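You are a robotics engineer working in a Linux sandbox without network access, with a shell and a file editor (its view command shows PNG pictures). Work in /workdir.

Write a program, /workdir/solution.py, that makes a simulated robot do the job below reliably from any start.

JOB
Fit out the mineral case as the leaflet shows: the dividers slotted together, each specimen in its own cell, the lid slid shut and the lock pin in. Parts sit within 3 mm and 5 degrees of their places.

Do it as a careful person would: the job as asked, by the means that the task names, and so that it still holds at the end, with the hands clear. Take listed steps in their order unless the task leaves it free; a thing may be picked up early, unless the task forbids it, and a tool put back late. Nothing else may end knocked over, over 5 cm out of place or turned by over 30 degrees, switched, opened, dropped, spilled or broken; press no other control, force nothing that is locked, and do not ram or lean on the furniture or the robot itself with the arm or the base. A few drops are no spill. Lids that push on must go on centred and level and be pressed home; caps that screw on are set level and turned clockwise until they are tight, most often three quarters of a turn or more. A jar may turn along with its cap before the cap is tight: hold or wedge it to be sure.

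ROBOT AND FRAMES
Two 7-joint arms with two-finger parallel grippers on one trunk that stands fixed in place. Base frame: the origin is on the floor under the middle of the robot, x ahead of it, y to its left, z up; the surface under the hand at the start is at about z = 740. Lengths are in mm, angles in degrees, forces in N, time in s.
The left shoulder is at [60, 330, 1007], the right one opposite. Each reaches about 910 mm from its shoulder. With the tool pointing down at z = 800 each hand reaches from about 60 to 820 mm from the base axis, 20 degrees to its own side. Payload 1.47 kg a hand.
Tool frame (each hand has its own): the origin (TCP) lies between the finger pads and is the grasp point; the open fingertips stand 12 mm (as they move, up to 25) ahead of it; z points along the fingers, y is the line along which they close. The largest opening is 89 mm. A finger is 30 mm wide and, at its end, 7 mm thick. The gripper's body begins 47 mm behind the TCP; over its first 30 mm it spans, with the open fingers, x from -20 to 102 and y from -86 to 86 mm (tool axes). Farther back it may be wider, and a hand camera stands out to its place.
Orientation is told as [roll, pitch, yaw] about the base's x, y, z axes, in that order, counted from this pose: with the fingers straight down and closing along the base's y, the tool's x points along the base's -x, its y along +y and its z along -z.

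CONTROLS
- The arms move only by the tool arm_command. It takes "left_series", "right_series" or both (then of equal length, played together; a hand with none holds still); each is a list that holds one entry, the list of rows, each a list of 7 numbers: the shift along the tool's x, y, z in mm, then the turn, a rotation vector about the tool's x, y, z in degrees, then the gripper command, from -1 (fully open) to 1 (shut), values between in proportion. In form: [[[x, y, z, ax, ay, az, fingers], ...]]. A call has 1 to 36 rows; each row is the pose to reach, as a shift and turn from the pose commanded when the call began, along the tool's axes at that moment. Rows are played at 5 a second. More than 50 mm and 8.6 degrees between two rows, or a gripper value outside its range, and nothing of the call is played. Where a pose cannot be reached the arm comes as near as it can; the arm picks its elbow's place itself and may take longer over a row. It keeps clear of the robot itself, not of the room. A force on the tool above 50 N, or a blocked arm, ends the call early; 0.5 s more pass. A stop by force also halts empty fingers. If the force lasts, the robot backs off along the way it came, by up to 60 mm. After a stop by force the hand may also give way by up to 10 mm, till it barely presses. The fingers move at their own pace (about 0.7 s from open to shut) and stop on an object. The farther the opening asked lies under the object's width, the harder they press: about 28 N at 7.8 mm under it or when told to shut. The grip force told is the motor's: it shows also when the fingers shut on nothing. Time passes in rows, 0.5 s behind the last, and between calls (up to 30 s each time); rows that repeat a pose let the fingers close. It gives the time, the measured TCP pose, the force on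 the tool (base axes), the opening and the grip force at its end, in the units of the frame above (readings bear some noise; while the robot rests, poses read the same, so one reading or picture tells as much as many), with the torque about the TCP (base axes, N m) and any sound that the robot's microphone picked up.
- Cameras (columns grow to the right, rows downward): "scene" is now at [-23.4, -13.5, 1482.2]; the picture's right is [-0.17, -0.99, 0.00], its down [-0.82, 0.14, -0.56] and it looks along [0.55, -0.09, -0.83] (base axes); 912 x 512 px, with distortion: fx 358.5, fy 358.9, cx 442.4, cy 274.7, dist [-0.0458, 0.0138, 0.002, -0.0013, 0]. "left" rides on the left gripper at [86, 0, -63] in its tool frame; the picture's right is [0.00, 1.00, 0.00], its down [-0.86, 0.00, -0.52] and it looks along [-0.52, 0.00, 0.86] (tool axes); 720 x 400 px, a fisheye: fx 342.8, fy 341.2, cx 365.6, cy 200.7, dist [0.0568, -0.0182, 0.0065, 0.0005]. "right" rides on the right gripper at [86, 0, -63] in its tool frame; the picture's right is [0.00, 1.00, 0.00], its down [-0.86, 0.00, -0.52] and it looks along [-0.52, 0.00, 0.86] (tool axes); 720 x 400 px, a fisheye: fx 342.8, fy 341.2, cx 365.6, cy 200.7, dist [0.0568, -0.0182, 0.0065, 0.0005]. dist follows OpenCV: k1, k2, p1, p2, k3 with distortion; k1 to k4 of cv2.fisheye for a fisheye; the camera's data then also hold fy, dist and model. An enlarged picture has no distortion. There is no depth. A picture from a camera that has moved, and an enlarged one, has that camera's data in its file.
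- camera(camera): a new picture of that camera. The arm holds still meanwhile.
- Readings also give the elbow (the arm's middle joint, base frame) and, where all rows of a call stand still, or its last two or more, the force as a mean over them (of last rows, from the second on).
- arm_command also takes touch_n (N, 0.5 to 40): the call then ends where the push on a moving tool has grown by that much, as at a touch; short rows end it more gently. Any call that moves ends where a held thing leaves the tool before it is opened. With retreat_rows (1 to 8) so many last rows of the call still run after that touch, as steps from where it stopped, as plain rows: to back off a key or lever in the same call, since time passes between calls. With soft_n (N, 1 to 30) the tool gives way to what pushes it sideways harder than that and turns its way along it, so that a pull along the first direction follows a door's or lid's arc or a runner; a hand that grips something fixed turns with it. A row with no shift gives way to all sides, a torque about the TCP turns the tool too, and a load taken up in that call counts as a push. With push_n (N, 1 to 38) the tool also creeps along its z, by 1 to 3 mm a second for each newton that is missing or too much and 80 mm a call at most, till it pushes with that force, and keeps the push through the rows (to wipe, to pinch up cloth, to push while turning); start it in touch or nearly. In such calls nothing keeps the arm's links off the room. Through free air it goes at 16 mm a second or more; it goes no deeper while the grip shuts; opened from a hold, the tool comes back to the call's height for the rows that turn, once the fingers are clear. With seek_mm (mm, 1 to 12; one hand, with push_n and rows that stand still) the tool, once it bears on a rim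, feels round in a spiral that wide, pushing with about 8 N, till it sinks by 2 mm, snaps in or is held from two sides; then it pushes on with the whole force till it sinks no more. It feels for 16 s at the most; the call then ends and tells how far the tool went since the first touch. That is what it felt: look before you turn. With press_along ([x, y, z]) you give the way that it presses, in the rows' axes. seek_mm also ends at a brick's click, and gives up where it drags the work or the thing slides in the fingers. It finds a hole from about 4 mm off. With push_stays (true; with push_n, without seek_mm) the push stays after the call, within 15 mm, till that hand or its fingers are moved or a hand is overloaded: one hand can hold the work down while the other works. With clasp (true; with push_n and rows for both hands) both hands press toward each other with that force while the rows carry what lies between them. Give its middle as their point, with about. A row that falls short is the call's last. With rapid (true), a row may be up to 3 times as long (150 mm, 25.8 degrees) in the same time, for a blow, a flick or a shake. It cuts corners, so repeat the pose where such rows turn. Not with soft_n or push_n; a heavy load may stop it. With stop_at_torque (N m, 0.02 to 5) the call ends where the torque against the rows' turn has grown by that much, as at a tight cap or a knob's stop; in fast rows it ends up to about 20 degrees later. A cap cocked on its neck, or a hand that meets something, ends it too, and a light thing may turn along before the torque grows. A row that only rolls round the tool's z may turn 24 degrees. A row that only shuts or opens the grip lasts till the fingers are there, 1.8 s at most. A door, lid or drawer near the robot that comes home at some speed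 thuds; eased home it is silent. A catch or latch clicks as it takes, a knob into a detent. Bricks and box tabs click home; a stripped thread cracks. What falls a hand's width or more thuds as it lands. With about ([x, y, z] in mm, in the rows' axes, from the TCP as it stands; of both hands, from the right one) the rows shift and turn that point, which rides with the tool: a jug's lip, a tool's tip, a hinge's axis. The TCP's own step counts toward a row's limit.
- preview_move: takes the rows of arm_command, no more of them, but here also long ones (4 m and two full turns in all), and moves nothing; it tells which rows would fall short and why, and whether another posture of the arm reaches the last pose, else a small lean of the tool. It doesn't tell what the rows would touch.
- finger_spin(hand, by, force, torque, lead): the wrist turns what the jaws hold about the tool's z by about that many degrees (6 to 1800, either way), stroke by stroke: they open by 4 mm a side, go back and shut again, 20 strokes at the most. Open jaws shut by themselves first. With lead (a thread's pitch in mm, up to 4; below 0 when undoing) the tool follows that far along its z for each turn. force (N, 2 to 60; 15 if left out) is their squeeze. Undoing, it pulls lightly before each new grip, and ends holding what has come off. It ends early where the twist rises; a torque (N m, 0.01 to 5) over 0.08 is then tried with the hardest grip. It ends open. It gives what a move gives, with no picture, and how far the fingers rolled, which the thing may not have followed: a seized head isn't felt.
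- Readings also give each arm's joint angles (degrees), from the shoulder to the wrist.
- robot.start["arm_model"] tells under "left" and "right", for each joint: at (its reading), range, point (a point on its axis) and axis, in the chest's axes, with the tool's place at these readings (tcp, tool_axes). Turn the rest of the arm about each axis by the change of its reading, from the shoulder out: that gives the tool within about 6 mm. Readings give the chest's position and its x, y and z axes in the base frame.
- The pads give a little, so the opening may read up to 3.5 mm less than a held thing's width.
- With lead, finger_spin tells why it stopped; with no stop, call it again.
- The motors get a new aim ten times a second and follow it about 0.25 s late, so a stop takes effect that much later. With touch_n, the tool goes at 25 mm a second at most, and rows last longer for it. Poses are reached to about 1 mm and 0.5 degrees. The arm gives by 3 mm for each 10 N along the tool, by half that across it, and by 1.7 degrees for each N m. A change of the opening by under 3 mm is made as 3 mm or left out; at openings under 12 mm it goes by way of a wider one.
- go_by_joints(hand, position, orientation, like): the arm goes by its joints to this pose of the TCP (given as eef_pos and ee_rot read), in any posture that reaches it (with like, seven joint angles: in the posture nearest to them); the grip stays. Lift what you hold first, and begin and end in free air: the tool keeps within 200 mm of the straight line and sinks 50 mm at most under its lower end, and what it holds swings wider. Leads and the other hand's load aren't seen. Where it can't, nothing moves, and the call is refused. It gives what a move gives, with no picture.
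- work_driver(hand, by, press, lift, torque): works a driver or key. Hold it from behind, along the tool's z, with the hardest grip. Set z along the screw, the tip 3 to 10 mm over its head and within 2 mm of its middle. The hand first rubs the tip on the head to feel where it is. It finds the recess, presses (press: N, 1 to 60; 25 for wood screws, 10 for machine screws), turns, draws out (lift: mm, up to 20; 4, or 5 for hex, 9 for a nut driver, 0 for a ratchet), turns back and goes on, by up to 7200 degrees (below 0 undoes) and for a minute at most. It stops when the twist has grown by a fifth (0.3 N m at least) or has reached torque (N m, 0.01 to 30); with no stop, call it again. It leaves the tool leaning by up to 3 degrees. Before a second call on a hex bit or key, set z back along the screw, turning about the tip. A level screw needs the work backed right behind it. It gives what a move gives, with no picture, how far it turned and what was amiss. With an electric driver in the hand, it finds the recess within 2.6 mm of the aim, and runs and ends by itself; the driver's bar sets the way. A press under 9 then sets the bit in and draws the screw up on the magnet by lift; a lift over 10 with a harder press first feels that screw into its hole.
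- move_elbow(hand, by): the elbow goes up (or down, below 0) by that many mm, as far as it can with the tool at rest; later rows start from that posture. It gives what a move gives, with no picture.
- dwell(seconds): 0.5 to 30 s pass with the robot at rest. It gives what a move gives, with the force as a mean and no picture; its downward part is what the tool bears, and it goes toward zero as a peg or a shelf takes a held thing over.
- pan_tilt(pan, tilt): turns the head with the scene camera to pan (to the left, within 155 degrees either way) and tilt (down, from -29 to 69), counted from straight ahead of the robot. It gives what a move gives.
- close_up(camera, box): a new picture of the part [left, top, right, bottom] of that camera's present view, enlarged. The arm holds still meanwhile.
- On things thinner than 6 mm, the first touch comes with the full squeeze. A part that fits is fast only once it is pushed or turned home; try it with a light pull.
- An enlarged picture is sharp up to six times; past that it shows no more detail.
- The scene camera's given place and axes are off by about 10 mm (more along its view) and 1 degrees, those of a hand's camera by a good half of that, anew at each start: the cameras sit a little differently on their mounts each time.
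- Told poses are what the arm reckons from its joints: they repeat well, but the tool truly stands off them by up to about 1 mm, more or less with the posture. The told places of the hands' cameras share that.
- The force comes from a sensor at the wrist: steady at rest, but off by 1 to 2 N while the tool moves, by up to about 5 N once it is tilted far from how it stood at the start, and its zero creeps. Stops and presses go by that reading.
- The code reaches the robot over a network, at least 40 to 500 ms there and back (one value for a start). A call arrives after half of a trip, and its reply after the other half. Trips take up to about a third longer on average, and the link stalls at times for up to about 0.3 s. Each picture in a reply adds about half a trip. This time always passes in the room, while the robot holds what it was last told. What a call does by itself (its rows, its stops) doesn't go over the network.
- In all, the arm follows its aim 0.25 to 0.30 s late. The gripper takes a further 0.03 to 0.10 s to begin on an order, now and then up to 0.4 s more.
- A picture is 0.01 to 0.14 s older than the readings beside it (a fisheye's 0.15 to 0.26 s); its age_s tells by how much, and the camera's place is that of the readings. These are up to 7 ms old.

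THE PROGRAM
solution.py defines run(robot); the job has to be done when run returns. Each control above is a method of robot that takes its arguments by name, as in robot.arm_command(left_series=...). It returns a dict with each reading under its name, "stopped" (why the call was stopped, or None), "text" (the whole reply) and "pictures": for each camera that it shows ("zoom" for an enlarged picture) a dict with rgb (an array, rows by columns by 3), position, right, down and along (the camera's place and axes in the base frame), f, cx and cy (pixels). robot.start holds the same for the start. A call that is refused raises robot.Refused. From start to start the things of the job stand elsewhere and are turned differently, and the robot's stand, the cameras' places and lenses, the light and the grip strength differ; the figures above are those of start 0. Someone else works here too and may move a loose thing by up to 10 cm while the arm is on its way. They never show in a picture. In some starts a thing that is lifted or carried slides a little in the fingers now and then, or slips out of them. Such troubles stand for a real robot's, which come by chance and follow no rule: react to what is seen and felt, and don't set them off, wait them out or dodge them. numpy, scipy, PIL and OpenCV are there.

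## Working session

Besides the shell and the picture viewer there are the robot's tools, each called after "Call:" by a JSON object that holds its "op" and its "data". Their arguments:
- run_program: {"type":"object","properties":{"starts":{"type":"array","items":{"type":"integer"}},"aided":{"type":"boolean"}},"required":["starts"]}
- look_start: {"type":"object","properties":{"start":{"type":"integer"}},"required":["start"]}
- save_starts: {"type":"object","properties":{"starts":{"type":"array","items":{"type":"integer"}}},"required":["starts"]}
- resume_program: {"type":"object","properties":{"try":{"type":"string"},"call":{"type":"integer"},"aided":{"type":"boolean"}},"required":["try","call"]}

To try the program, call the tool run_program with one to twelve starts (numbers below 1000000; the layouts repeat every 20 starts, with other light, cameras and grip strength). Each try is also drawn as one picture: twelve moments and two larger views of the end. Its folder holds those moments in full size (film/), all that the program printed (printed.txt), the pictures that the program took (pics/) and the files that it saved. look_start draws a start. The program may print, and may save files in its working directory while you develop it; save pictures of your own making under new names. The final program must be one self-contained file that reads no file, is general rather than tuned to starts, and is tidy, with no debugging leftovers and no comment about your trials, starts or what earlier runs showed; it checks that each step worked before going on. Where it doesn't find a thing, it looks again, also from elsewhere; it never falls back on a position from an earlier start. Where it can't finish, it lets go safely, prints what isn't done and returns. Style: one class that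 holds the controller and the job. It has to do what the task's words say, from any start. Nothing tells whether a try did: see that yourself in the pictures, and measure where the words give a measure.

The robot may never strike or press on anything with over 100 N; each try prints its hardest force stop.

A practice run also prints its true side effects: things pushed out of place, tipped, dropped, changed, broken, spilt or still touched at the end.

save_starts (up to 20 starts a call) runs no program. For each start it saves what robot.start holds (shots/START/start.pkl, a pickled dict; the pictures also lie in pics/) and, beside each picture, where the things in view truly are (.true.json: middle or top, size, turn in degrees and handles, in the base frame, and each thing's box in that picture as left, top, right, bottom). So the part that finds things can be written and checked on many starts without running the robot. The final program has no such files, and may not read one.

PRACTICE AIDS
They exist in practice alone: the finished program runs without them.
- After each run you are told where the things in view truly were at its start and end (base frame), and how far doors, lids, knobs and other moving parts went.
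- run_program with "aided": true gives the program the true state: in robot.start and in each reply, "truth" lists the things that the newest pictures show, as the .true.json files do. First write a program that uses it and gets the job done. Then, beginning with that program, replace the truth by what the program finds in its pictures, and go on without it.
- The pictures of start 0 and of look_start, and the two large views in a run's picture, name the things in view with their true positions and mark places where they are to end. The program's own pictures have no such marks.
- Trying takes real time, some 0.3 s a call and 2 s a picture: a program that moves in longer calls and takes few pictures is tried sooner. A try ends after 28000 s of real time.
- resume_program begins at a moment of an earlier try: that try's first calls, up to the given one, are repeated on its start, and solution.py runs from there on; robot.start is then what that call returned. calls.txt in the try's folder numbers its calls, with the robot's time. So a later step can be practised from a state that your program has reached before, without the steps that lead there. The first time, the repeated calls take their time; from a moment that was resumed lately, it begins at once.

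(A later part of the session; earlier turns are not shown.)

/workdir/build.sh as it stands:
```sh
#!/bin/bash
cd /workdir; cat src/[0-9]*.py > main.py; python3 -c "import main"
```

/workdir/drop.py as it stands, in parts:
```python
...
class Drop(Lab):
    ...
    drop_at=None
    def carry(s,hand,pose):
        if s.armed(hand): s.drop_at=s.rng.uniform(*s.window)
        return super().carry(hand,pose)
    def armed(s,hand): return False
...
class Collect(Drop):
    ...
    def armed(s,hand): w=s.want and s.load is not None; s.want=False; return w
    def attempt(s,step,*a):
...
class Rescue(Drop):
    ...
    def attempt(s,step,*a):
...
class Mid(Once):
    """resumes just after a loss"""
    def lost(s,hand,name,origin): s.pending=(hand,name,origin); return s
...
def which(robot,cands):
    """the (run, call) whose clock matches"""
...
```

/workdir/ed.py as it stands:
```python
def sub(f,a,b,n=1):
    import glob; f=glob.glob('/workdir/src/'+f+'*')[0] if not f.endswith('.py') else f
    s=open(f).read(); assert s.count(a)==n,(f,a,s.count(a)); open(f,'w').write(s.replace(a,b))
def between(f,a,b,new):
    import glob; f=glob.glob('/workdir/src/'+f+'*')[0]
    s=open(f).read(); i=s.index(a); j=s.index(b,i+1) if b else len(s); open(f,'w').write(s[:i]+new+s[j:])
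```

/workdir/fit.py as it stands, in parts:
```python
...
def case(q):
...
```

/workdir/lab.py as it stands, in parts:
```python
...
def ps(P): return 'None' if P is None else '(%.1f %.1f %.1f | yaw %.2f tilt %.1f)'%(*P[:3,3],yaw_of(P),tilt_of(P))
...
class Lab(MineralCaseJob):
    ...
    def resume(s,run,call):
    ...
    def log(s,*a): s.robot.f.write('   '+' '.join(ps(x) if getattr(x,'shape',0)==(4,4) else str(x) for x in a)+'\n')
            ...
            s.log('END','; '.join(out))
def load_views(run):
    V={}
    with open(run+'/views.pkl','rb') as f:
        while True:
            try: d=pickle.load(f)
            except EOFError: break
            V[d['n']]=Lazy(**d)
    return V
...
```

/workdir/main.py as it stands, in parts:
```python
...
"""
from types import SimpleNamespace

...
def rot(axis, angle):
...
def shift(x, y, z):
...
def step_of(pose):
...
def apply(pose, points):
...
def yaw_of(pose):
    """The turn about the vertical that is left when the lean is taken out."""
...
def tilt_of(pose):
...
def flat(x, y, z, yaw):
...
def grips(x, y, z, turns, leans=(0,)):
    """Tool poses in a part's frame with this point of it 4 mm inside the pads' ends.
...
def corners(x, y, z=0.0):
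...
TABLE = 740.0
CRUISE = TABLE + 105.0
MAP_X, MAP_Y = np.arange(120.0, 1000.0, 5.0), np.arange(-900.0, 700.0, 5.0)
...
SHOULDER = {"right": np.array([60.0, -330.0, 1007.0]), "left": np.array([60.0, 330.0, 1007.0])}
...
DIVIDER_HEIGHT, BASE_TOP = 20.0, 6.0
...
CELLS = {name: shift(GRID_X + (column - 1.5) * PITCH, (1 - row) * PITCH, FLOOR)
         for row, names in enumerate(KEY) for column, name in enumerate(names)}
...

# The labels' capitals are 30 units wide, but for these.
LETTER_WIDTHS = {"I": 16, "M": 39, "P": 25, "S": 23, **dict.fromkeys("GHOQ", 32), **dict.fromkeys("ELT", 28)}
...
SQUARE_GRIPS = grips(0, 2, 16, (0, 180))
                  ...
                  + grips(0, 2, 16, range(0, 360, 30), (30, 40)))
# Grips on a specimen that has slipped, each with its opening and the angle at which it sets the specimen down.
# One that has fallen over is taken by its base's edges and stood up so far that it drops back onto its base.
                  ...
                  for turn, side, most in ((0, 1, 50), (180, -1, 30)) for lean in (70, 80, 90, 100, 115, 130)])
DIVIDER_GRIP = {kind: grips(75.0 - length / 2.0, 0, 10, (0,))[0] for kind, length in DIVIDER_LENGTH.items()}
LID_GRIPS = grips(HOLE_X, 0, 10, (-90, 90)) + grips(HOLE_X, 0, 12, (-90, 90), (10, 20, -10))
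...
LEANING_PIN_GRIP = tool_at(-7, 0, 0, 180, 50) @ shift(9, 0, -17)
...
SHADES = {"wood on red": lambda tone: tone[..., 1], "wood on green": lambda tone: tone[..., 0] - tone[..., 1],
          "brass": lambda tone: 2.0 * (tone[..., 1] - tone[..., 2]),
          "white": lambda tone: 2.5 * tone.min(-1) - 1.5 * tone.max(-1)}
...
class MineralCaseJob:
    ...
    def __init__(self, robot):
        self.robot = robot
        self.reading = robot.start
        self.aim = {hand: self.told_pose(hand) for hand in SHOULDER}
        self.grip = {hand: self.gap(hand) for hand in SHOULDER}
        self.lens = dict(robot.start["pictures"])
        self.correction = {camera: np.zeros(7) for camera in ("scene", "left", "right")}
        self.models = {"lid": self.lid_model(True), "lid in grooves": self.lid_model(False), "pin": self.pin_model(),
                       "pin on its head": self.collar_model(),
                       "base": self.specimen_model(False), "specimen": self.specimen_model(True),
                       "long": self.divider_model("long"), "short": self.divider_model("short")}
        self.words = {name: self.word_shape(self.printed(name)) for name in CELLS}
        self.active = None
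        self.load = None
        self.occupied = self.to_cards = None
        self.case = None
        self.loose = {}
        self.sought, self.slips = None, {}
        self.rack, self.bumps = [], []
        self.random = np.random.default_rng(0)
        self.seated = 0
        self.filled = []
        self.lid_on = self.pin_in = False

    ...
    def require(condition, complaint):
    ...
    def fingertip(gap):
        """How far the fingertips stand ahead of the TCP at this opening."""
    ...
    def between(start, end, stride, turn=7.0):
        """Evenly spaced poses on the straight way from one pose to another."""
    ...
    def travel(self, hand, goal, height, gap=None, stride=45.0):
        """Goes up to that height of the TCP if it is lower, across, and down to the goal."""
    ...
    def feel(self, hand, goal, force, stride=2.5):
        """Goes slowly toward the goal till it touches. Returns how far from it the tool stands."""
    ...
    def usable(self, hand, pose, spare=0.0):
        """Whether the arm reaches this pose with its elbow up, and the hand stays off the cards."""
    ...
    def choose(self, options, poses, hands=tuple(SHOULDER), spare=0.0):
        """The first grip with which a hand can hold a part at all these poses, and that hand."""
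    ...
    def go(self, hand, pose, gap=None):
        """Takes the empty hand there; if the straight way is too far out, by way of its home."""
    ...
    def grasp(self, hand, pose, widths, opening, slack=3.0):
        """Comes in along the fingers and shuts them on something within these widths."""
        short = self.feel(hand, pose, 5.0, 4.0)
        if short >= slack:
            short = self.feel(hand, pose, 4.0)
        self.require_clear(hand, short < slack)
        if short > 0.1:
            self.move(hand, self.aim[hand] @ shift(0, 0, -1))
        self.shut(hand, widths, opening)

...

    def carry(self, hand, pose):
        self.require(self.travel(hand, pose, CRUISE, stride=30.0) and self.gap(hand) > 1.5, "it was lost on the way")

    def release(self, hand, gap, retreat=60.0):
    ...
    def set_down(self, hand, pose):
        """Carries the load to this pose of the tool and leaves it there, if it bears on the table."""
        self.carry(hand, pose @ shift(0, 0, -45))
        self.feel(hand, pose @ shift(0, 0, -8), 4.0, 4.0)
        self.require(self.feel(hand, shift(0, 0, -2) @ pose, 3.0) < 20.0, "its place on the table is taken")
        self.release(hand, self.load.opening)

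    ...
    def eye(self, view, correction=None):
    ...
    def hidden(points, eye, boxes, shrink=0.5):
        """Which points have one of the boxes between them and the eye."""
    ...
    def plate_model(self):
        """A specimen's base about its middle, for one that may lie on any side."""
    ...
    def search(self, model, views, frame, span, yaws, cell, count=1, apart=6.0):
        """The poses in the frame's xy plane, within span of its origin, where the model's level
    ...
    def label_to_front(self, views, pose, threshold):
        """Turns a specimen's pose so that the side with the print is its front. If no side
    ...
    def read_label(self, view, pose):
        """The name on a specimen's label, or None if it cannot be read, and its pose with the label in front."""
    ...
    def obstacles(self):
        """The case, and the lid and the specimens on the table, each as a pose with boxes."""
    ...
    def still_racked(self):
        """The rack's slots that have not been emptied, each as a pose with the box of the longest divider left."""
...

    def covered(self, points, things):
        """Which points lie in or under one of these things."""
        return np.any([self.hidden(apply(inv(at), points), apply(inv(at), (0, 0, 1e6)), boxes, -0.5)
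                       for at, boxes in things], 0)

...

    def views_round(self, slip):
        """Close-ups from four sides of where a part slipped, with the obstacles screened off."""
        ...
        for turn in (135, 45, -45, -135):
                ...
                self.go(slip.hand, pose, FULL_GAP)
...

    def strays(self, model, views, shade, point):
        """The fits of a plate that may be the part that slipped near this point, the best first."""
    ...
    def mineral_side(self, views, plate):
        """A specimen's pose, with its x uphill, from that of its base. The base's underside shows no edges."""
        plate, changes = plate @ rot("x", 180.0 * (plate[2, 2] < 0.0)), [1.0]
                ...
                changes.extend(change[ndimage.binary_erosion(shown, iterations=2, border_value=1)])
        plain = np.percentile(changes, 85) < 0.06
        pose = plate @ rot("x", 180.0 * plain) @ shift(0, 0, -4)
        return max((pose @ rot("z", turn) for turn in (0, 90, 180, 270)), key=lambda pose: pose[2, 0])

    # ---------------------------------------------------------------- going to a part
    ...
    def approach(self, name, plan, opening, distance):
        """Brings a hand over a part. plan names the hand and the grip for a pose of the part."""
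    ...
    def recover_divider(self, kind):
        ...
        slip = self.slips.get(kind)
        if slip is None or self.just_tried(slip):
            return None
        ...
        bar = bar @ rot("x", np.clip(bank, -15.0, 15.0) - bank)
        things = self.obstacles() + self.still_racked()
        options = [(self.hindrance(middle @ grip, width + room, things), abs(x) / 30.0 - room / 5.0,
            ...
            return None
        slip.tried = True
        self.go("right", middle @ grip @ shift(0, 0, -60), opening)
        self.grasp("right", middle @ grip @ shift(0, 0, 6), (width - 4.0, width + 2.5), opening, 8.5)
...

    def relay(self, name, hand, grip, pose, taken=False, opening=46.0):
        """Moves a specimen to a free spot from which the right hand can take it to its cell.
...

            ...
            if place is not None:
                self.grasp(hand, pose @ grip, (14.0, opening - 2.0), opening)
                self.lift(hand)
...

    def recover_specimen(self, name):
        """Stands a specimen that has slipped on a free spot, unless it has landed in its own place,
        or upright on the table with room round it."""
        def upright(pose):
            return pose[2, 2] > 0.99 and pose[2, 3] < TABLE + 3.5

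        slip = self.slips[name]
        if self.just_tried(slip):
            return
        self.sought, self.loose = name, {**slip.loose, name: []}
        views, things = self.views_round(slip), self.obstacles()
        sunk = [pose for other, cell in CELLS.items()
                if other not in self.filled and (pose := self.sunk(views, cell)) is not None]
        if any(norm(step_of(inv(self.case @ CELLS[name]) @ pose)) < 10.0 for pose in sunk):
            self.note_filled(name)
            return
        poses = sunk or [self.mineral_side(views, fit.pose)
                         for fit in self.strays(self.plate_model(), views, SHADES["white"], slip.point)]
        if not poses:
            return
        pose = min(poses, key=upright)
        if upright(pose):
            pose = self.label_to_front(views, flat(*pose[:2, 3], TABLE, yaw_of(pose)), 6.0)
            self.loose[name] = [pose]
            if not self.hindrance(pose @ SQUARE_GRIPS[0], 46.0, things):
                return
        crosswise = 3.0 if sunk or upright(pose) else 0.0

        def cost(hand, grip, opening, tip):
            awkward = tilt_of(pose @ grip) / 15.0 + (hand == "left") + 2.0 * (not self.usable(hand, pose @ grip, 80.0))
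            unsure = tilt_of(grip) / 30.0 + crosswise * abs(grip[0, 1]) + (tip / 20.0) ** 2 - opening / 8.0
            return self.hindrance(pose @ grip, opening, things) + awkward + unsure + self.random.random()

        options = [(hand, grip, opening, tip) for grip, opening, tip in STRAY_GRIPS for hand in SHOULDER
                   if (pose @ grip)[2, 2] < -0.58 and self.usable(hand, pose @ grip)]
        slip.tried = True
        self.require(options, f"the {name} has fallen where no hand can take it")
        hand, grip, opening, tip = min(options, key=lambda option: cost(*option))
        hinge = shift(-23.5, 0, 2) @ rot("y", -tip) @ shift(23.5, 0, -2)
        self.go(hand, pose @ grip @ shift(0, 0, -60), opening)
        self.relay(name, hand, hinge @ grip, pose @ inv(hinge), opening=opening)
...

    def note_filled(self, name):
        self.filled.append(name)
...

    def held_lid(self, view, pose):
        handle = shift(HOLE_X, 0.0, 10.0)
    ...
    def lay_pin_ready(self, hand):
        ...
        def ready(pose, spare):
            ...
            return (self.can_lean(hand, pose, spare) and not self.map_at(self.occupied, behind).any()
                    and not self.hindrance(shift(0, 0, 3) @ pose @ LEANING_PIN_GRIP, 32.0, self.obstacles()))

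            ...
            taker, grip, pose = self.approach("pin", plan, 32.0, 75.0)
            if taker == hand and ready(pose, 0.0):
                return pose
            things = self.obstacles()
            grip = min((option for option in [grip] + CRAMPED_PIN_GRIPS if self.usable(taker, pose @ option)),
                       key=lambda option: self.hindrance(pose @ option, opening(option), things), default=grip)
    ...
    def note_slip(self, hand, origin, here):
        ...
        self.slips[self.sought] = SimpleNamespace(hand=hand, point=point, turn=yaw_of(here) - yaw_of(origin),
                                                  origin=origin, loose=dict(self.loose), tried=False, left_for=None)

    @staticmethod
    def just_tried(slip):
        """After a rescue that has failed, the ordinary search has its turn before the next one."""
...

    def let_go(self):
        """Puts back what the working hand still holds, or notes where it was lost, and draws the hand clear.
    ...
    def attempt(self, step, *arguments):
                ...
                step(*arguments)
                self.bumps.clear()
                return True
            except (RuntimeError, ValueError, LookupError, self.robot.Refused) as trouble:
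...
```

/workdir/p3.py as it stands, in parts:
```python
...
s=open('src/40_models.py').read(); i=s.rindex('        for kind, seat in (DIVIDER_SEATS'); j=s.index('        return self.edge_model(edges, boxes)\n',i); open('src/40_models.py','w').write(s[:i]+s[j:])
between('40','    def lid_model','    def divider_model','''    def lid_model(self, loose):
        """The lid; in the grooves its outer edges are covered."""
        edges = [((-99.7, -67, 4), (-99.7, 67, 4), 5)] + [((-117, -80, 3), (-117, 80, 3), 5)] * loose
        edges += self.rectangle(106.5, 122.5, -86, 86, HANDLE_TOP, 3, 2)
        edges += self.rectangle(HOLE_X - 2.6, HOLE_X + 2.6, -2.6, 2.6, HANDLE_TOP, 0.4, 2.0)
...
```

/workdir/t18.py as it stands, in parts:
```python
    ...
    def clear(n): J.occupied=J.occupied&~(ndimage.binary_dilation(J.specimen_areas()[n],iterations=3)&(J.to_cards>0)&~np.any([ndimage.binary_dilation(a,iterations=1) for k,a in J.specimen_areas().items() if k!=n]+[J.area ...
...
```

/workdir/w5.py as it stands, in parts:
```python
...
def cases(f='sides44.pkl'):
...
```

```bash
cd /workdir && cp -r src /tmp/src_045 && cp main.py main045.py && cat > /tmp/e.py <<'EOF'
from ed import *
sub('00','from types import SimpleNamespace','from itertools import product\nfrom types import SimpleNamespace')
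between('00','# Grips on a specimen that has slipped','DIVIDER_GRIP =','')
sub('00','''# The labels' capitals''','''# The minerals' widths from front to back; from side to side they are about 32.
MINERAL_WIDTHS = {**dict.fromkeys(CELLS, 26.0), **dict.fromkeys(("garnet", "calcite", "galena", "amazonite"), 23.5),
                  "quartz": 21.0, "rhodonite": 28.5}

# The labels' capitals''')
sub('10','self.rack, self.bumps = [], []','self.rack, self.bumps, self.tried = [], [], []')
sub('25','short = self.feel(hand, pose, 4.0)','short = self.feel(hand, pose, 8.0)')
sub('25','''    def carry(self, hand, pose):
        self.require(self.travel(hand, pose, CRUISE, stride=30.0)''','''    def carry(self, hand, pose, height=CRUISE):
        self.require(self.travel(hand, pose, height, stride=30.0)''')
sub('25','''if it bears on the table."""
        self.carry(hand, pose @ shift(0, 0, -45))''','''if it bears on the table.
        What a leaning hand holds hangs lower, so that hand goes higher."""
        self.carry(hand, pose @ shift(0, 0, -45), CRUISE + max(tilt_of(pose), tilt_of(self.aim[hand])))''')
between('60','    def covered(','    def views_round','''    def covered(self, points, things, up=(0, 0, 1)):
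        """Which points lie in or under one of these things."""
        return np.any([self.hidden(apply(inv(at), points), apply(inv(at), 1e6 * np.array(up)), boxes, -0.5)
                       for at, boxes in things], 0)

    def hindrance(self, pose, gap, things, margin=0.0):
        """How many points of the hand, at this pose and opening and with this margin round its fingers,
        have one of the things or the rack's rails in their way."""
        tip, across = self.fingertip(gap) + margin, np.linspace(-15.0 - margin, 15.0 + margin, 9)
        side = np.vstack([corners(across, gap / 2.0 + np.array(out) + margin * np.sign(np.array(out) - 3), tip - up)
                          for out, up in (((0, 3, 6), 0), ((9, 12), 8), ((0, 12), 25), ((25,), 48), ((45,), 58))])
        points = apply(pose, np.vstack([side, side * (1, -1, 1), corners(np.arange(-20, 106, 25), (-30, 0, 30), -47)]))
        return (self.covered(points, things + self.rack, -pose[:3, 2]) | (points[:, 2] < TABLE - 1.0 - margin)).sum()

''')
sub('60','''"""A specimen's pose, with its x uphill, from that of its base. The base's underside shows no edges."""''','''"""A specimen's pose from that of its base. The base's underside shows no edges."""''')
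sub('60','''        plain = np.percentile(changes, 85) < 0.06
        pose = plate @ rot("x", 180.0 * plain) @ shift(0, 0, -4)
        return max((pose @ rot("z", turn) for turn in (0, 90, 180, 270)), key=lambda pose: pose[2, 0])
''','''        plain = np.percentile(changes, 85) < 0.06
        return plate @ rot("x", 180.0 * plain) @ shift(0, 0, -4)
''')
sub('80','if slip is None or self.just_tried(slip):','if slip is None or self.search_is_due(slip, 1):')
sub('80','things = self.obstacles() + self.still_racked()','things = self.obstacles() + self.still_racked() + self.bumps')
sub('80','''        slip.tried = True
        self.go("right"''','''        slip.tries += 1
        self.go("right"''')
sub('80','''def relay(self, name, hand, grip, pose, taken=False, opening=46.0):''','''def relay(self, name, hand, grip, pose, taken=False, opening=46.0):''')
sub('80','self.grasp(hand, pose @ grip, (14.0, opening - 2.0), opening)','self.grasp(hand, pose @ grip, (opening / 3.0 - 3.0, opening - 1.0), opening, 5.0)')
between('80','    def recover_specimen','    def note_filled','''    def recover_specimen(self, name):
        """Stands a specimen that has slipped on a free spot, unless it has landed in its own place,
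        or upright on the table with room round it."""
        def upright(pose):
            return pose[2, 2] > 0.99 and pose[2, 3] < TABLE + 3.5

        slip = self.slips[name]
        if self.search_is_due(slip, 3):
            return
        self.sought, self.loose = name, {**slip.loose, name: []}
        views, things = self.views_round(slip), self.obstacles()
        sunk = [pose for other, cell in CELLS.items()
                if other not in self.filled and (pose := self.sunk(views, cell)) is not None]
        if any(norm(step_of(inv(self.case @ CELLS[name]) @ pose)) < 10.0 for pose in sunk):
            self.note_filled(name)
            return
        poses = sunk or [self.mineral_side(views, fit.pose)
                         for fit in self.strays(self.plate_model(), views, SHADES["white"], slip.point)]
        if not poses:
            return
        pose = self.label_to_front(views, min(poses, key=upright), 6.0)
        pose = dict(self.read_label(view, pose) for view in views).get(name, pose)
        if upright(pose):
            pose = flat(*pose[:2, 3], TABLE, yaw_of(pose))
            self.loose[name] = [pose]
            if not self.hindrance(pose @ SQUARE_GRIPS[0], 46.0, things):
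                return
        slip.tries += 1
        hand, grip, opening, rest = self.plan_rescue(name, pose, things)
        self.tried += [pose @ grip, pose @ grip @ rot("z", 180.0)]
        self.go(hand, pose @ grip @ shift(0, 0, -60), opening)
        self.relay(name, hand, rest @ grip, pose @ inv(rest), opening=opening)
        if self.loose.get(name):
            slip.hand, slip.point, slip.tries = hand, self.loose[name][0][:3, 3], 0

    @staticmethod
    def stray_grips(name):
        """Grips on a specimen's mineral, on its base's edges and on its base's faces. With each come the width
        that it takes, the opening, the pose in which it leaves the specimen, and how doubtful it is.
        A specimen that is left tipped by up to 50 degrees drops onto its base; any other is taken up again."""
        def tipped(side, angle):
            hinge = side @ shift(-23.5, 0, 2)
            return hinge @ rot("y", -angle) @ inv(hinge)

        for quarter in range(4):
            side, width = rot("z", 90.0 * quarter), 32.0 if quarter % 2 else MINERAL_WIDTHS[name]
            for x, z, lean, room in product((0, 7, -7), (16, 21), range(-45, 46, 15), (18, 10, 6)):
                doubt = abs(x) / 7.0 + (z - 16.0) / 3.0 + abs(lean) / 30.0 + (18.0 - room) / 6.0 + 2.0 * (quarter % 2)
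                yield shift(0, 2, 0) @ side @ grips(x, 0, z, (0,), (lean,))[0], width, width + room, np.eye(4), doubt
            for x, back, lean, (turn, way, most) in product((3, 15), (0, 7, 14), range(70, 191, 10),
                                                            ((0, 1, 50), (180, -1, 30))):
                grip = side @ grips(x, 0, 4, (turn,), (way * lean,))[0] @ shift(-way * back, 0, 0)
                doubt = 1.0 + (x + back) / 12.0 + min((lean - most) / 20.0, 3.0) ** 2
                yield grip, 47.0, 57.0, tipped(side, lean - most), doubt
            for y, turn, lean in product((0, 12, -12), (0, 180), (0, 20, -20)):
                grip = side @ rot("xz", (90.0, 90.0)) @ grips(y, 3, 19.5, (turn,), (lean,))[0]
                yield grip, BASE_TOP, 16.0, tipped(side, 45.0), 6.0 + abs(y) / 12.0 + abs(lean) / 20.0

    def plan_rescue(self, name, pose, things):
        """The best of those grips for a specimen at this pose: its hand, the grip, the opening and the rest."""
        options = []
        for (grip, width, opening, rest, doubt), hand in product(self.stray_grips(name), SHOULDER):
            tool = pose @ grip
            if tool[2, 2] < -0.58 and self.usable(hand, tool):
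                doubt += tilt_of(tool) / 15.0 + (hand == "left") + 2.0 * (not self.usable(hand, tool, 80.0))
                doubt += sum(8.0 / (1.0 + norm(step_of(inv(tried) @ tool) / 20.0) ** 2) for tried in self.tried)
                options.append((doubt, width, hand, grip, opening, rest))
        least, best = np.inf, None
        for doubt, width, hand, grip, opening, rest in sorted(options, key=lambda option: option[0]):
            if doubt < least:
                doubt += next((cramped for margin, cramped in ((-2.5, 30.0), (-1.2, 12.0), (0.2, 4.0), (1.5, 1.5))
                               for gap in (opening, width) if self.hindrance(pose @ grip, gap, things, margin)), 0.0)
            if doubt < least:
                least, best = doubt, (hand, grip, opening, rest)
        self.require(best, f"the {name} has fallen where no hand can take it")
        return best

''')
sub('80','''and not self.hindrance(shift(0, 0, 3) @ pose @ LEANING_PIN_GRIP, 32.0, self.obstacles()))''','''and not self.hindrance(shift(0, 0, 3) @ pose @ LEANING_PIN_GRIP, 32.0, things))''')
sub('80','''            if taker == hand and ready(pose, 0.0):
                return pose
            things = self.obstacles()
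''','''            things = self.obstacles() + self.bumps
            if taker == hand and ready(pose, 0.0):
                return pose
''')
sub('80','origin=origin, loose=dict(self.loose), tried=False, left_for=None)','origin=origin, loose=dict(self.loose), tries=0, left_for=None)')
between('80','    def just_tried','    def let_go','''    def search_is_due(slip, tries):
        """After so many rescues that have failed, the ordinary search has its turn before the next one."""
        due, slip.tries = divmod(slip.tries, tries)
        return due > 0

''')
sub('80','''                self.bumps.clear()
''','''                self.bumps, self.tried = [], []
''')
sub('/workdir/drop.py','''    def carry(s,hand,pose):
        if s.armed(hand): s.drop_at=s.rng.uniform(*s.window)
        return super().carry(hand,pose)''','''    def carry(s,hand,pose,*a):
        if s.armed(hand): s.drop_at=s.rng.uniform(*s.window)
        return super().carry(hand,pose,*a)''')
sub('/workdir/lab.py','''    def held_lid(''','''    def plan_rescue(s,n,p,t):
        r=h,g,o,rest=super().plan_rescue(n,p,t); s.log('PLAN',describe(s,p,t,r)); return r
    def held_lid(''')
sub('/workdir/lab.py','''def load_views''','''def describe(j,p,t,r):
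    h,g,o,rest=r
    return '%s open %.0f at %s z%s y%s tip %.0f tilt %.0f hind %s in case %s'%(h,o,apply(g,(0,0,21)).round(),g[:3,2].round(1),g[:3,1].round(1),np.degrees(np.arccos(rest[2,2])),tilt_of(p@g),[int(j.hindrance(p@g,o,t,m)) for m in(-2.5,-1.2,0.2,1.5)],ps(inv(j.case)@p))
def load_views''')
EOF
PYTHONPATH=. python3 /tmp/e.py && ./build.sh && cat > w7.py <<'EOF'
from u1 import *
import w5,w2
for k,(c,j,vs) in enumerate(w5.cases(sys.argv[1])):
    if isinstance(j.seated,list): j.seated=len(j.seated)
    j.to_cards=np.full((len(MAP_Y),len(MAP_X)),500.0)
    pose=j.mineral_side(vs,c['plate']); p0=j.label_to_front(vs,pose,6.0); rd=dict(j.read_label(v,p0) for v in vs); pose=rd.get(c['name'],p0)
    t=time.time(); th=j.obstacles(); r=j.plan_rescue(c['name'],pose,th)
    print(k,c['name'],list(rd),'%.0f'%norm(step_of(inv(p0)@pose)),describe(j,pose,th,r),'%.1fs'%(time.time()-t))
EOF
python3 w7.py sides44.pkl
```

```text
0 lapis ['lapis', None] 0 right open 44 at [ 7.  2. 16.] z[-0.  0. -1.] y[-0. -1.  0.] tip 0 tilt 14 hind [0, 0, 0, 0] in case (-80.5 17.2 27.7 | yaw 30.71 tilt 13.6) 0.2s
1 quartz [None] 0 right open 57 at [10.  0.  4.] z[-0.  0.  1.] y[0. 1. 0.] tip 130 tilt 12 hind [0, 0, 0, 3] in case (18.6 49.1 37.6 | yaw 120.87 tilt 12.0) 0.4s
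2 pyrite [None, 'pyrite'] 0 right open 32 at [-6.  2. 20.] z[-0.5  0.  -0.9] y[0. 1. 0.] tip 0 tilt 3 hind [0, 0, 0, 9] in case (-71.5 51.8 19.4 | yaw 0.23 tilt 33.0) 0.4s
3 garnet [None, 'garnet'] 0 right open 42 at [ 0.  2. 16.] z[ 0.  0. -1.] y[0. 1. 0.] tip 0 tilt 0 hind [0, 0, 0, 0] in case (19.5 -42.6 26.9 | yaw -19.41 tilt 0.0) 0.2s
4 garnet ['garnet', None] 0 right open 42 at [ 0.  2. 16.] z[ 0.  0. -1.] y[0. 1. 0.] tip 0 tilt 0 hind [0, 0, 0, 0] in case (34.9 -42.9 27.1 | yaw 11.50 tilt 0.0) 0.2s
5 amethyst ['amethyst', None] 0 left open 44 at [ 0.  2. 16.] z[ 0.  0. -1.] y[0. 1. 0.] tip 0 tilt 37 hind [63, 63, 63, 63] in case (-85.2 -37.6 19.9 | yaw -0.62 tilt 37.0) 0.6s
6 amethyst [None] 0 right open 44 at [ 0.  2. 16.] z[ 0.  0. -1.] y[0. 1. 0.] tip 0 tilt 4 hind [0, 0, 0, 0] in case (16.2 -3.9 32.1 | yaw 0.68 tilt 4.1) 0.2s
7 amethyst ['amethyst', None] 0 left open 44 at [ 0.  2. 16.] z[ 0.  0. -1.] y[0. 1. 0.] tip 0 tilt 36 hind [63, 63, 63, 63] in case (-85.0 -37.5 20.0 | yaw -0.28 tilt 36.0) 0.5s
8 pyrite [None, 'pyrite'] 0 right open 32 at [ 4.  2. 22.] z[ 0.3  0.  -1. ] y[0. 1. 0.] tip 0 tilt 42 hind [0, 0, 0, 9] in case (-81.7 20.0 21.5 | yaw -0.44 tilt 40.0) 1.1s
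9 malachite ['malachite', None] 0 right open 44 at [ 0.  2. 16.] z[ 0.  0. -1.] y[0. 1. 0.] tip 0 tilt 0 hind [0, 0, 0, 0] in case (-41.7 -34.3 26.7 | yaw -35.19 tilt 0.0) 0.2s
10 galena [None] 0 right open 16 at [-21.  -5.   3.] z[ 0.9 -0.3 -0. ] y[ 0. -0.  1.] tip 45 tilt 36 hind [0, 0, 0, 0] in case (-36.8 -56.2 40.9 | yaw 89.61 tilt 67.2) 0.1s
11 lapis [None, 'lapis'] 0 right open 38 at [ 0.  8. 20.] z[ 0.   0.5 -0.9] y[ 1. -0.  0.] tip 0 tilt 4 hind [0, 0, 12, 21] in case (-82.4 -14.9 19.5 | yaw -0.18 tilt 34.0) 0.9s
```

```bash
cd /workdir && cat > solution.py <<'EOF'
import sys; sys.path.insert(0,'/workdir')
from drop import *
def run(robot):
    j=Lab(robot); j.attempt(j.prepare)
    for n in CELLS:
        out=[]
        for t in (90,45,135):
            try:
                h,g,p=j.approach(n,lambda p:j.choose(grips(0,2,16,(t,t+180)),[p]),56.0,65.0)
                j.grasp(h,p@g,(5,50),56.0); out.append(j.gap(h)); j.release(h,56.0)
            except RuntimeError as e: out.append(None); j.let_go()
        print(n,out)
EOF
```

```text
(no output)
```

Call:
{"op": "run_program", "data": {"starts": [0]}}

```text
start 0: the program ran to its end; ended at 695 s after 364 calls; force stops 1, the hardest at 50 N; side effects: none; picture: runs/046_start0/film.png
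truly, at the start (base frame, mm): mineral case middle [447.0, -127.0, 765.0], turned 6.0 degrees; short divider middle [332.0, -410.0, 757.0], turned -82.0 degrees; short divider middle [361.0, -406.0, 757.0], turned -82.0 degrees; short divider middle [391.0, -402.0, 757.0], turned -82.0 degrees; long divider middle [421.0, -398.0, 757.0], turned -82.0 degrees; long divider middle [451.0, -394.0, 757.0], turned -82.0 degrees; pyrite specimen middle [649.0, 204.0, 755.0], turned -4.0 degrees; malachite specimen middle [559.0, 361.0, 755.0], turned -85.0 degrees; quartz specimen middle [573.0, 261.0, 755.0], turned -38.0 degrees; garnet specimen middle [442.0, 343.0, 753.0], turned 145.0 degrees; lapis specimen middle [406.0, 166.0, 754.0], turned 2.0 degrees; calcite specimen middle [593.0, 66.0, 753.0], turned -76.0 degrees; obsidian specimen middle [356.0, 285.0, 755.0], turned 60.0 degrees; sulphur specimen middle [661.0, -119.0, 755.0], turned 163.0 degrees; amethyst specimen middle [481.0, 216.0, 755.0], turned -150.0 degrees; galena specimen middle [395.0, 81.0, 754.0], turned -110.0 degrees
truly, at the end (base frame, mm): mineral case middle [447.0, -127.0, 765.0], turned 6.0 degrees; short divider middle [332.0, -410.0, 757.0], turned -82.0 degrees; short divider middle [361.0, -406.0, 757.0], turned -82.0 degrees; short divider middle [391.0, -402.0, 757.0], turned -82.0 degrees; long divider middle [421.0, -398.0, 757.0], turned -82.0 degrees; long divider middle [451.0, -394.0, 757.0], turned -82.0 degrees; pyrite specimen middle [651.0, 207.0, 755.0], turned -11.0 degrees; malachite specimen middle [560.0, 369.0, 755.0], turned -92.0 degrees; quartz specimen middle [554.0, 314.0, 755.0], turned -25.0 degrees; garnet specimen middle [442.0, 342.0, 753.0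], turned 144.0 degrees; lapis specimen middle [404.0, 167.0, 754.0], turned 3.0 degrees; calcite specimen middle [595.0, 69.0, 753.0], turned -68.0 degrees; obsidian specimen middle [354.0, 283.0, 755.0], turned 60.0 degrees; sulphur specimen middle [661.0, -121.0, 755.0], turned 162.0 degrees; amethyst specimen middle [482.0, 220.0, 755.0], turned -151.0 degrees; galena specimen middle [396.0, 82.0, 754.0], turned -106.0 degrees
pyrite [28.4, 31.3, 31.0]
malachite [28.1, 31.0, 29.9]
quartz [None, 9.7, 21.2]
garnet [27.4, 24.5, 23.8]
lapis [27.4, 29.5, 30.2]
calcite [20.2, 28.4, 35.3]
obsidian [27.7, 29.5, 29.5]
sulphur [25.6, 28.1, 27.4]
amethyst [26.3, 27.4, 26.6]
galena [22.0, 31.0, 31.0]
rhodonite [25.6, 30.2, None]
amazonite [26.6, 30.2, 29.9]
```

```bash
cd /workdir && grep -n -B7 -A3 "TROUBLE" runs/046_start0/log.txt | grep -v "close_up scene" | cut -c1-230 | head -60; grep -n "STOP" runs/046_start0/log.txt | cut -c1-260
```

```text
121-   find inspect (573.0 261.6 740.9 | yaw 142.25 tilt 0.0) moved [ 0.9  4.1  0.9  0.   0.  -0. ] score 1.00/130
122-#107 t190.6  left=25 -> [574.5, 262.9, 843.9] [-0.1, 0.1, 52.3] F[-0.3, -0.4, 0.1]  gap 56.2 q[0, 18, 8, 115, -3, 47, -118]  
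123-#109 close_up left
124-   find inspect (572.5 261.1 741.1 | yaw -37.87 tilt 0.0) moved [-0.1 -0.8  0.2  0.   0.  -0.1] score 1.00/130
125-#110 t196.2  left=17 touch_n=5.0 -> [572.9, 262.6, 777.6] [-0.1, 0.1, 51.9] F[-0.1, -0.1, 0.1]  gap 56.2 q[0, 25, 8, 118, -5, 37, -117]  
126-   feel grasp left 0.0
127-#111 t197.8  left=3 -> [578.3, 262.3, 790.2] [-0.5, -0.2, 51.9] F[-0.5, 0.1, 17.4] T[-0.01, -0.01, 0.01] gap 4.7 q[0, 24, 8, 116, -5, 39, -117]  
128:   TROUBLE the fingers missed it
129-#112 t200.2  left=3 -> [579.6, 262.1, 794.9] [-0.4, -0.1, 51.9] F[-0.9, -0.4, 2.5] T[0.07, 0.02, -0.02] gap 13.3 q[0, 24, 8, 116, -5, 40, -117]  
130-#113 t202.2  left=6 -> [573.1, 262.8, 837.9] [-0.1, 0.1, 51.9] F[0.0, -0.6, -0.6]  gap 13.0 q[-1, 19, 9, 116, -4, 46, -118]  
131-#114 t206.7  left=19 -> [573.6, 262.8, 842.6] [0.1, -0.2, -172.9] F[-0.1, -0.5, 0.1]  gap 56.2 q[16, 18, -9, 115, 4, 47, 12]  
--
378-#332 t634.8 go_by_joints hand=left position=[400.0, 330.0, 1000.0] -> [400.7, 329.1, 999.8] [0.0, 0.2, 179.9] F[-0.1, -0.4, -0.6]  gap 56.5 q[0, -27, 0, 137, 0, 70, 0]  EX ['stops so far: 1, the hardest at 50 N']
379-#333 t638.3  left=14 -> [312.8, 144.7, 842.4] [0.4, -0.1, 78.1] F[0.2, -0.8, -0.5]  gap 56.5 q[33, -18, 4, 158, 2, 41, -67]  EX ['stops so far: 1, the hardest at 50 N']
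380-#335 close_up left
381-   find inspect (311.2 145.1 741.2 | yaw -57.02 tilt 0.0) moved [-2.2  0.8  1.4  0.   0.   0.2] score 1.00/152
382-#336 t643.5  left=16 touch_n=5.0 -> [313.1, 145.7, 778.4] [-0.5, 0.3, 77.7] F[0.3, -0.6, -0.2]  gap 56.5 q[32, -6, 4, 161, 1, 24, -67]  EX ['stops so far: 1, the hardest at 50 N']
383-   feel grasp left 0.0
384-#337 t645.1  left=3 -> [313.5, 145.7, 778.5] [-0.5, 0.3, 77.7] F[0.3, -0.7, -0.4]  gap 0.0 q[32, -6, 4, 161, 1, 24, -67]  EX ['stops so far: 1, the hardest at 50 N']
385:   TROUBLE the fingers missed it
386-#338 t646.5  left=3 -> [313.5, 145.7, 778.5] [-0.5, 0.3, 77.7] F[0.2, -0.7, -0.3]  gap 7.9 q[32, -6, 4, 161, 1, 24, -67]  EX ['stops so far: 1, the hardest at 50 N']
387-#339 t648.2  left=5 -> [312.6, 146.0, 838.8] [-0.6, 0.3, 77.7] F[0.2, -0.7, -0.5]  gap 7.9 q[33, -18, 4, 159, 2, 38, -68]  EX ['stops so far: 1, the hardest at 50 N']
388-#340 t651.6  left=14 -> [401.0, 330.9, 999.7] [0.3, 0.0, 179.7] F[0.2, -0.5, -0.4]  gap 7.9 q[-1, -26, 0, 137, 0, 70, -1]  EX ['stops so far: 1, the hardest at 50 N']
200:#174 t320.2  left=3 -> [441.6, 340.9, 778.7] [-0.1, -0.3, -80.0] F[0.8, -0.2, 1.3]  gap 23.8 q[2, 5, -4, 147, 1, 28, 97] STOP stopped in row 1 (left hand): the force on the tool passed its limit at 50 N (the readings are from after the stop); the commanded
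```

```bash
cd /workdir && cat > /tmp/e.py <<'EOF'
from ed import *
sub('00',"from side to side they are about 32.","they are about 28 from side to side and 31 aslant.")
between('80','        for quarter in range(4):','            for x, back, lean','''        for turn, x, z, lean, room in product(range(0, 360, 45), (0, 9, -9), (16, 21), range(-45, 46, 15), (18, 9, 5)):
            width, doubt = {0: (MINERAL_WIDTHS[name], 0.0), 90: (28.0, 2.0)}.get(turn % 180, (31.0, 5.0))
            doubt += abs(x) / 7.0 + (z - 16.0) / 3.0 + abs(lean) / 30.0 + 15.0 / room
            yield flat(0, 2, 0, turn) @ grips(x, 0, z, (0,), (lean,))[0], width, width + room, np.eye(4), doubt
        for side in (rot("z", turn) for turn in (0, 90, 180, 270)):
''')
sub('80','doubt = 1.0 + (x + back)','doubt = 2.0 + (x + back)')
sub('80','6.0 + abs(y) / 12.0','7.0 + abs(y) / 12.0')
sub('80','''                doubt += next((cramped for margin, cramped in ((-2.5, 30.0), (-1.2, 12.0), (0.2, 4.0), (1.5, 1.5))
                               for gap in (opening, width) if self.hindrance(pose @ grip, gap, things, margin)), 0.0)
''','''                doubt += next((cramped + met / 10.0 for margin, cramped in CRAMPED for gap in (opening, width)
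                               if (met := self.hindrance(pose @ grip, gap, things, margin))), 0.0)
''')
sub('00','DIVIDER_GRIP =','''# Margins round the fingers, and how much doubt it adds to a grip if something lies within them.
CRAMPED = ((-2.5, 25.0), (-1.2, 12.0), (0.2, 4.0), (1.5, 1.5))
DIVIDER_GRIP =''')
EOF
PYTHONPATH=. python3 /tmp/e.py && ./build.sh && python3 w7.py sides44.pkl; python3 w7.py sides.pkl; cat > w8.py <<'EOF'
from u1 import *
import w5
c,j,vs=next(w5.cases()); j.to_cards=np.full((len(MAP_Y),len(MAP_X)),500.0); j.filled=[]
for n,cell in(('obsidian','amethyst'),('rhodonite','pyrite'),('malachite','garnet'),('lapis','galena')):
  for t in(0,90,180):
    pose=j.case@CELLS[cell]@rot('z',t); th=j.obstacles(); print(n,cell,t,describe(j,pose,th,j.plan_rescue(n,pose,th))[:100])
EOF
python3 w8.py
```

```text
0 lapis ['lapis', None] 0 right open 44 at [ 9.  2. 16.] z[-0.  0. -1.] y[-0. -1.  0.] tip 0 tilt 14 hind [0, 0, 0, 0] in case (-80.5 17.2 27.7 | yaw 30.71 tilt 13.6) 0.4s
1 quartz [None] 0 right open 57 at [10.  0.  4.] z[-0.  0.  1.] y[0. 1. 0.] tip 130 tilt 12 hind [0, 0, 0, 3] in case (18.6 49.1 37.6 | yaw 120.87 tilt 12.0) 0.6s
2 pyrite [None, 'pyrite'] 0 right open 31 at [-6.  2. 20.] z[-0.5  0.  -0.9] y[0. 1. 0.] tip 0 tilt 3 hind [0, 0, 0, 10] in case (-71.5 51.8 19.4 | yaw 0.23 tilt 33.0) 0.8s
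3 garnet [None, 'garnet'] 0 right open 42 at [ 0.  2. 16.] z[ 0.  0. -1.] y[0. 1. 0.] tip 0 tilt 0 hind [0, 0, 0, 0] in case (19.5 -42.6 26.9 | yaw -19.41 tilt 0.0) 0.3s
4 garnet ['garnet', None] 0 right open 42 at [ 0.  2. 16.] z[ 0.  0. -1.] y[0. 1. 0.] tip 0 tilt 0 hind [0, 0, 0, 0] in case (34.9 -42.9 27.1 | yaw 11.50 tilt 0.0) 0.4s
5 amethyst ['amethyst', None] 0 right open 33 at [-0. -3. 21.] z[-0.  -0.7 -0.7] y[ 1. -0.  0.] tip 0 tilt 8 hind [0, 0, 9, 9] in case (-85.2 -37.6 19.9 | yaw -0.62 tilt 37.0) 1.0s
6 amethyst [None] 0 right open 44 at [ 0.  2. 16.] z[ 0.  0. -1.] y[0. 1. 0.] tip 0 tilt 4 hind [0, 0, 0, 0] in case (16.2 -3.9 32.1 | yaw 0.68 tilt 4.1) 0.3s
7 amethyst ['amethyst', None] 0 right open 33 at [-0. -3. 21.] z[-0.  -0.7 -0.7] y[ 1. -0.  0.] tip 0 tilt 9 hind [0, 0, 9, 9] in case (-85.0 -37.5 20.0 | yaw -0.28 tilt 36.0) 0.9s
8 pyrite [None, 'pyrite'] 0 right open 33 at [-0. -3. 21.] z[-0.  -0.7 -0.7] y[ 1. -0.  0.] tip 0 tilt 5 hind [0, 0, 0, 0] in case (-81.7 20.0 21.5 | yaw -0.44 tilt 40.0) 0.6s
9 malachite ['malachite', None] 0 right open 44 at [ 0.  2. 16.] z[ 0.  0. -1.] y[0. 1. 0.] tip 0 tilt 0 hind [0, 0, 0, 0] in case (-41.7 -34.3 26.7 | yaw -35.19 tilt 0.0) 0.4s
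10 galena [None] 0 right open 16 at [-21.  -5.   3.] z[ 0.9 -0.3 -0. ] y[ 0. -0.  1.] tip 45 tilt 36 hind [0, 0, 0, 0] in case (-36.8 -56.2 40.9 | yaw 89.61 tilt 67.2) 0.1s
11 lapis [None, 'lapis'] 0 right open 33 at [-0. -1. 20.] z[ 0.   0.5 -0.9] y[ 1. -0.  0.] tip 0 tilt 4 hind [0, 0, 0, 0] in case (-82.4 -14.9 19.5 | yaw -0.18 tilt 34.0) 0.6s
obsidian amethyst 0 right open 35 at [ 0.  2. 16.] z[-0.  0. -1.] y[-0. -1.  0.] tip 0 tilt 0 hind [0, 0, 9, 27] in case
obsidian amethyst 90 right open 31 at [ 0.  2. 16.] z[ 0.  0. -1.] y[0. 1. 0.] tip 0 tilt 0 hind [0, 0, 27, 36] in case (
obsidian amethyst 180 right open 31 at [ 0.  2. 16.] z[ 0.  0. -1.] y[0. 1. 0.] tip 0 tilt 0 hind [0, 0, 27, 36] in case (
rhodonite pyrite 0 right open 33 at [ 0.  2. 21.] z[-0. -0. -1.] y[ 1. -0.  0.] tip 0 tilt 0 hind [0, 0, 18, 18] in cas
rhodonite pyrite 90 right open 33 at [ 0.  2. 21.] z[ 0.  0. -1.] y[-1.  0.  0.] tip 0 tilt 0 hind [0, 0, 18, 18] in cas
rhodonite pyrite 180 right open 34 at [ 0.  2. 16.] z[ 0.  0. -1.] y[0. 1. 0.] tip 0 tilt 0 hind [0, 0, 18, 18] in case (
malachite garnet 0 right open 31 at [ 0.  2. 16.] z[-0.  0. -1.] y[-0. -1.  0.] tip 0 tilt 0 hind [0, 0, 27, 36] in cas
malachite garnet 90 right open 35 at [ 0.  2. 16.] z[ 0.  0. -1.] y[0. 1. 0.] tip 0 tilt 0 hind [0, 0, 9, 18] in case (7
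malachite garnet 180 right open 35 at [ 0.  2. 16.] z[ 0.  0. -1.] y[0. 1. 0.] tip 0 tilt 0 hind [0, 0, 9, 27] in case (7
lapis galena 0 right open 35 at [ 0.  2. 16.] z[-0.  0. -1.] y[-0. -1.  0.] tip 0 tilt 0 hind [0, 0, 9, 27] in case
lapis galena 90 right open 35 at [ 0.  2. 16.] z[ 0.  0. -1.] y[0. 1. 0.] tip 0 tilt 0 hind [0, 0, 9, 27] in case (-
lapis galena 180 right open 33 at [ 0.  2. 21.] z[ 0.  0. -1.] y[-1.  0.  0.] tip 0 tilt 0 hind [0, 0, 0, 0] in case Traceback (most recent call last):
  File "/workdir/w7.py", line 3, in <module>
    for k,(c,j,vs) in enumerate(w5.cases(sys.argv[1])):
                      ~~~~~~~~~^^^^^^^^^^^^^^^^^^^^^^^
  File "/workdir/w5.py", line 9, in cases
    for v in vs: solid(v); v.screens=v.screens[:1]+j.obstacles()
                                                   ~~~~~~~~~~~^^
  File "/workdir/main.py", line 1040, in obstacles
    return [(self.case, self.case_model().boxes + [(-120, 120, -90, 90, 0, FLOOR + 1.0)])] + [
                        ~~~~~~~~~~~~~~~^^
  File "/workdir/main.py", line 547, in case_model
    for kind, seat in DIVIDER_SEATS[:self.seated]:
                      ~~~~~~~~~~~~~^^^^^^^^^^^^^^
TypeError: slice indices must be integers or None or have an __index__ method
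```

```bash
cd /workdir && cat >> drop.py <<'EOF'
def after_drop(robot,cands,n=1):
    """cands: (run, call that ended the loss)"""
    import re,ast
    run,call=which(robot,cands); L=open(f'/workdir/runs/{run}/log.txt').read().split('\n'); i=next(k for k,l in enumerate(L) if l.startswith(f'#{call} '))
    m=next(m for l in L[i::-1] if (m:=re.search(r"===== place_specimen \('(\w+)',\) after call (\d+)",l))); hand='left' if ' left=' in L[i] else 'right'
    k=next(k for k in range(i,0,-1) if 'feel grasp' in L[k]); p,r=map(ast.literal_eval,re.search(r'-> (\[.*?\]) (\[.*?\])',L[k-1]).groups())
    return Mid(robot,[],n).resume(run,int(m.group(2))).lost(hand,m.group(1),(*p,r[2]))
EOF
for a in "23 291" "106 241" "116 685" "109 607" "102 221" "119 780"; do set -- $a; grep -B1 -A2 "^#$2 " runs/044_start$1/log.txt | cut -c1-110; done
cat > solution.py <<'EOF'
import sys; sys.path.insert(0,'/workdir')
from drop import *
def run(robot): after_drop(robot,[('044_start23',292),('044_start106',242),('044_start116',686),('044_start109',608),('044_start102',222),('044_start119',781)]).run()
EOF
```

```text
   DROP at row 22 of 27 (406.7 -155.0 845.0 | yaw -109.51 tilt 0.0)
#291 t640.8  right=27 -> [426.9, -152.7, 837.2] [0.0, 0.1, -85.6] F[-0.2, 0.3, 1.0]  gap 36.3 q[-3, 0, 29, 140
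#292 t642.8  right=4 -> [426.6, -152.9, 836.9] [0.0, 0.1, -85.7] F[-0.2, 0.2, 0.8]  gap 0.0 q[-3, 0, 29, 140, 
   TROUBLE it was lost on the way
   DROP at row 16 of 17 (556.8 -138.1 835.4 | yaw -90.73 tilt 0.0)
#241 t612.2  left=21 -> [556.5, -138.8, 835.9] [0.0, 0.2, -90.5] F[0.0, -0.5, 0.0]  gap 37.2 q[34, 53, 18, 61,
#242 t614.4  left=4 -> [556.5, -138.8, 835.9] [0.0, 0.2, -90.5] F[0.1, -0.6, 0.0]  gap 0.0 q[34, 53, 18, 61, -
   TROUBLE it was lost on the way
   DROP at row 21 of 22 (628.7 -63.0 835.5 | yaw -179.80 tilt 0.0)
#685 t1515.4  left=26 -> [628.3, -63.2, 835.9] [0.0, -0.1, -179.6] F[0.5, 0.5, 0.4]  gap 36.8 q[26, 55, 17, 57
#686 t1517.3  left=4 -> [628.3, -63.2, 836.0] [0.0, -0.1, -179.6] F[0.5, 0.3, 0.5]  gap 0.0 q[26, 55, 17, 57, 
   TROUBLE it was lost on the way
   DROP at row 10 of 23 (441.7 -127.9 845.0 | yaw 175.06 tilt 0.2)
#607 t1314.6  right=15 -> [453.3, -170.5, 845.6] [-0.1, 0.1, 144.2] F[-0.4, -0.1, 0.3]  gap 37.2 q[-8, 2, 30, 
#608 t1316.8  right=4 -> [453.1, -170.5, 845.7] [-0.1, 0.1, 144.3] F[-0.2, 0.3, 0.1]  gap 0.0 q[-8, 2, 30, 137
   TROUBLE it was lost on the way
   DROP at row 11 of 14 (608.9 -86.1 845.0 | yaw -19.04 tilt 0.0)
#221 t448.5  right=16 -> [605.9, -96.8, 835.5] [0.1, 0.3, -11.2] F[-0.4, 1.0, 0.2]  gap 32.0 q[-21, 49, 59, 93
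#222 t450.1  right=4 -> [605.9, -96.8, 835.5] [0.1, 0.3, -11.2] F[-0.5, 1.0, 0.2]  gap 0.0 q[-21, 49, 59, 93, 
   TROUBLE it was lost on the way
   DROP at row 15 of 20 (383.9 -85.3 845.0 | yaw -27.27 tilt 0.0)
#780 t1620.2  right=20 -> [397.2, -110.5, 836.1] [0.4, 0.0, -3.8] F[1.0, -1.9, 3.0] T[0.17, 0.1, 0.0] gap 34.1
#781 t1622.0  right=4 -> [396.1, -110.2, 835.4] [0.4, 0.0, -3.8] F[0.3, -1.3, 0.6]  gap 0.0 q[13, -1, 20, 142,
   TROUBLE it was lost on the way
```

Call:
{"op": "resume_program", "data": {"try": "044_start23", "call": 292}}

```text
start 23: the program ran to its end; ended at 849 s after 82 calls; force stops 0; side effects: none; picture: runs/047_start23/film.png
truly, at the start (base frame, mm): mineral case middle [434.0, -239.0, 765.0], turned -85.0 degrees; short divider middle [286.0, -504.0, 757.0], turned -94.0 degrees; short divider middle [315.0, -506.0, 757.0], turned -94.0 degrees; short divider middle [345.0, -508.0, 757.0], turned -94.0 degrees; long divider middle [375.0, -510.0, 757.0], turned -94.0 degrees; long divider middle [405.0, -512.0, 757.0], turned -94.0 degrees; pyrite specimen middle [467.0, 301.0, 755.0], turned -165.0 degrees; malachite specimen middle [263.0, 127.0, 755.0], turned 16.0 degrees; quartz specimen middle [550.0, 30.0, 755.0], turned -98.0 degrees; garnet specimen middle [586.0, -355.0, 753.0], turned -75.0 degrees; lapis specimen middle [270.0, -162.0, 754.0], turned 93.0 degrees; calcite specimen middle [440.0, 2.0, 753.0], turned -67.0 degrees; obsidian specimen middle [357.0, 105.0, 755.0], turned -49.0 degrees; sulphur specimen middle [334.0, -50.0, 755.0], turned -81.0 degrees; amethyst specimen middle [264.0, 43.0, 755.0], turned -28.0 degrees; galena specimen middle [538.0, 211.0, 754.0], turned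 28.0 degrees
truly, at the end (base frame, mm): mineral case middle [434.0, -239.0, 765.0], turned -86.0 degrees; short divider middle [438.0, -289.0, 757.0], turned 4.0 degrees; short divider middle [431.0, -181.0, 757.0], turned 4.0 degrees; short divider middle [434.0, -236.0, 757.0], turned 4.0 degrees; long divider middle [461.0, -234.0, 757.0], turned 94.0 degrees; long divider middle [408.0, -238.0, 757.0], turned 94.0 degrees; pyrite specimen middle [482.0, -151.0, 762.0], turned -87.0 degrees; malachite specimen middle [486.0, -206.0, 762.0], turned -86.0 degrees; quartz specimen middle [490.0, -259.0, 762.0], turned -86.0 degrees; garnet specimen middle [493.0, -313.0, 760.0], turned -86.0 degrees; lapis specimen middle [429.0, -155.0, 761.0], turned -86.0 degrees; calcite specimen middle [440.0, 2.0, 753.0], turned -67.0 degrees; obsidian specimen middle [357.0, 105.0, 755.0], turned -49.0 degrees; sulphur specimen middle [334.0, -50.0, 755.0], turned -81.0 degrees; amethyst specimen middle [264.0, 43.0, 755.0], turned -28.0 degrees; galena specimen middle [538.0, 211.0, 754.0], turned 28.0 degrees
place_specimen('lapis',): lost.
place_specimen('lapis',): the fingers met something on their way down.
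Not done: calcite, obsidian, sulphur, amethyst, galena, rhodonite, amazonite, the lid, the pin, taking the hands clear
```

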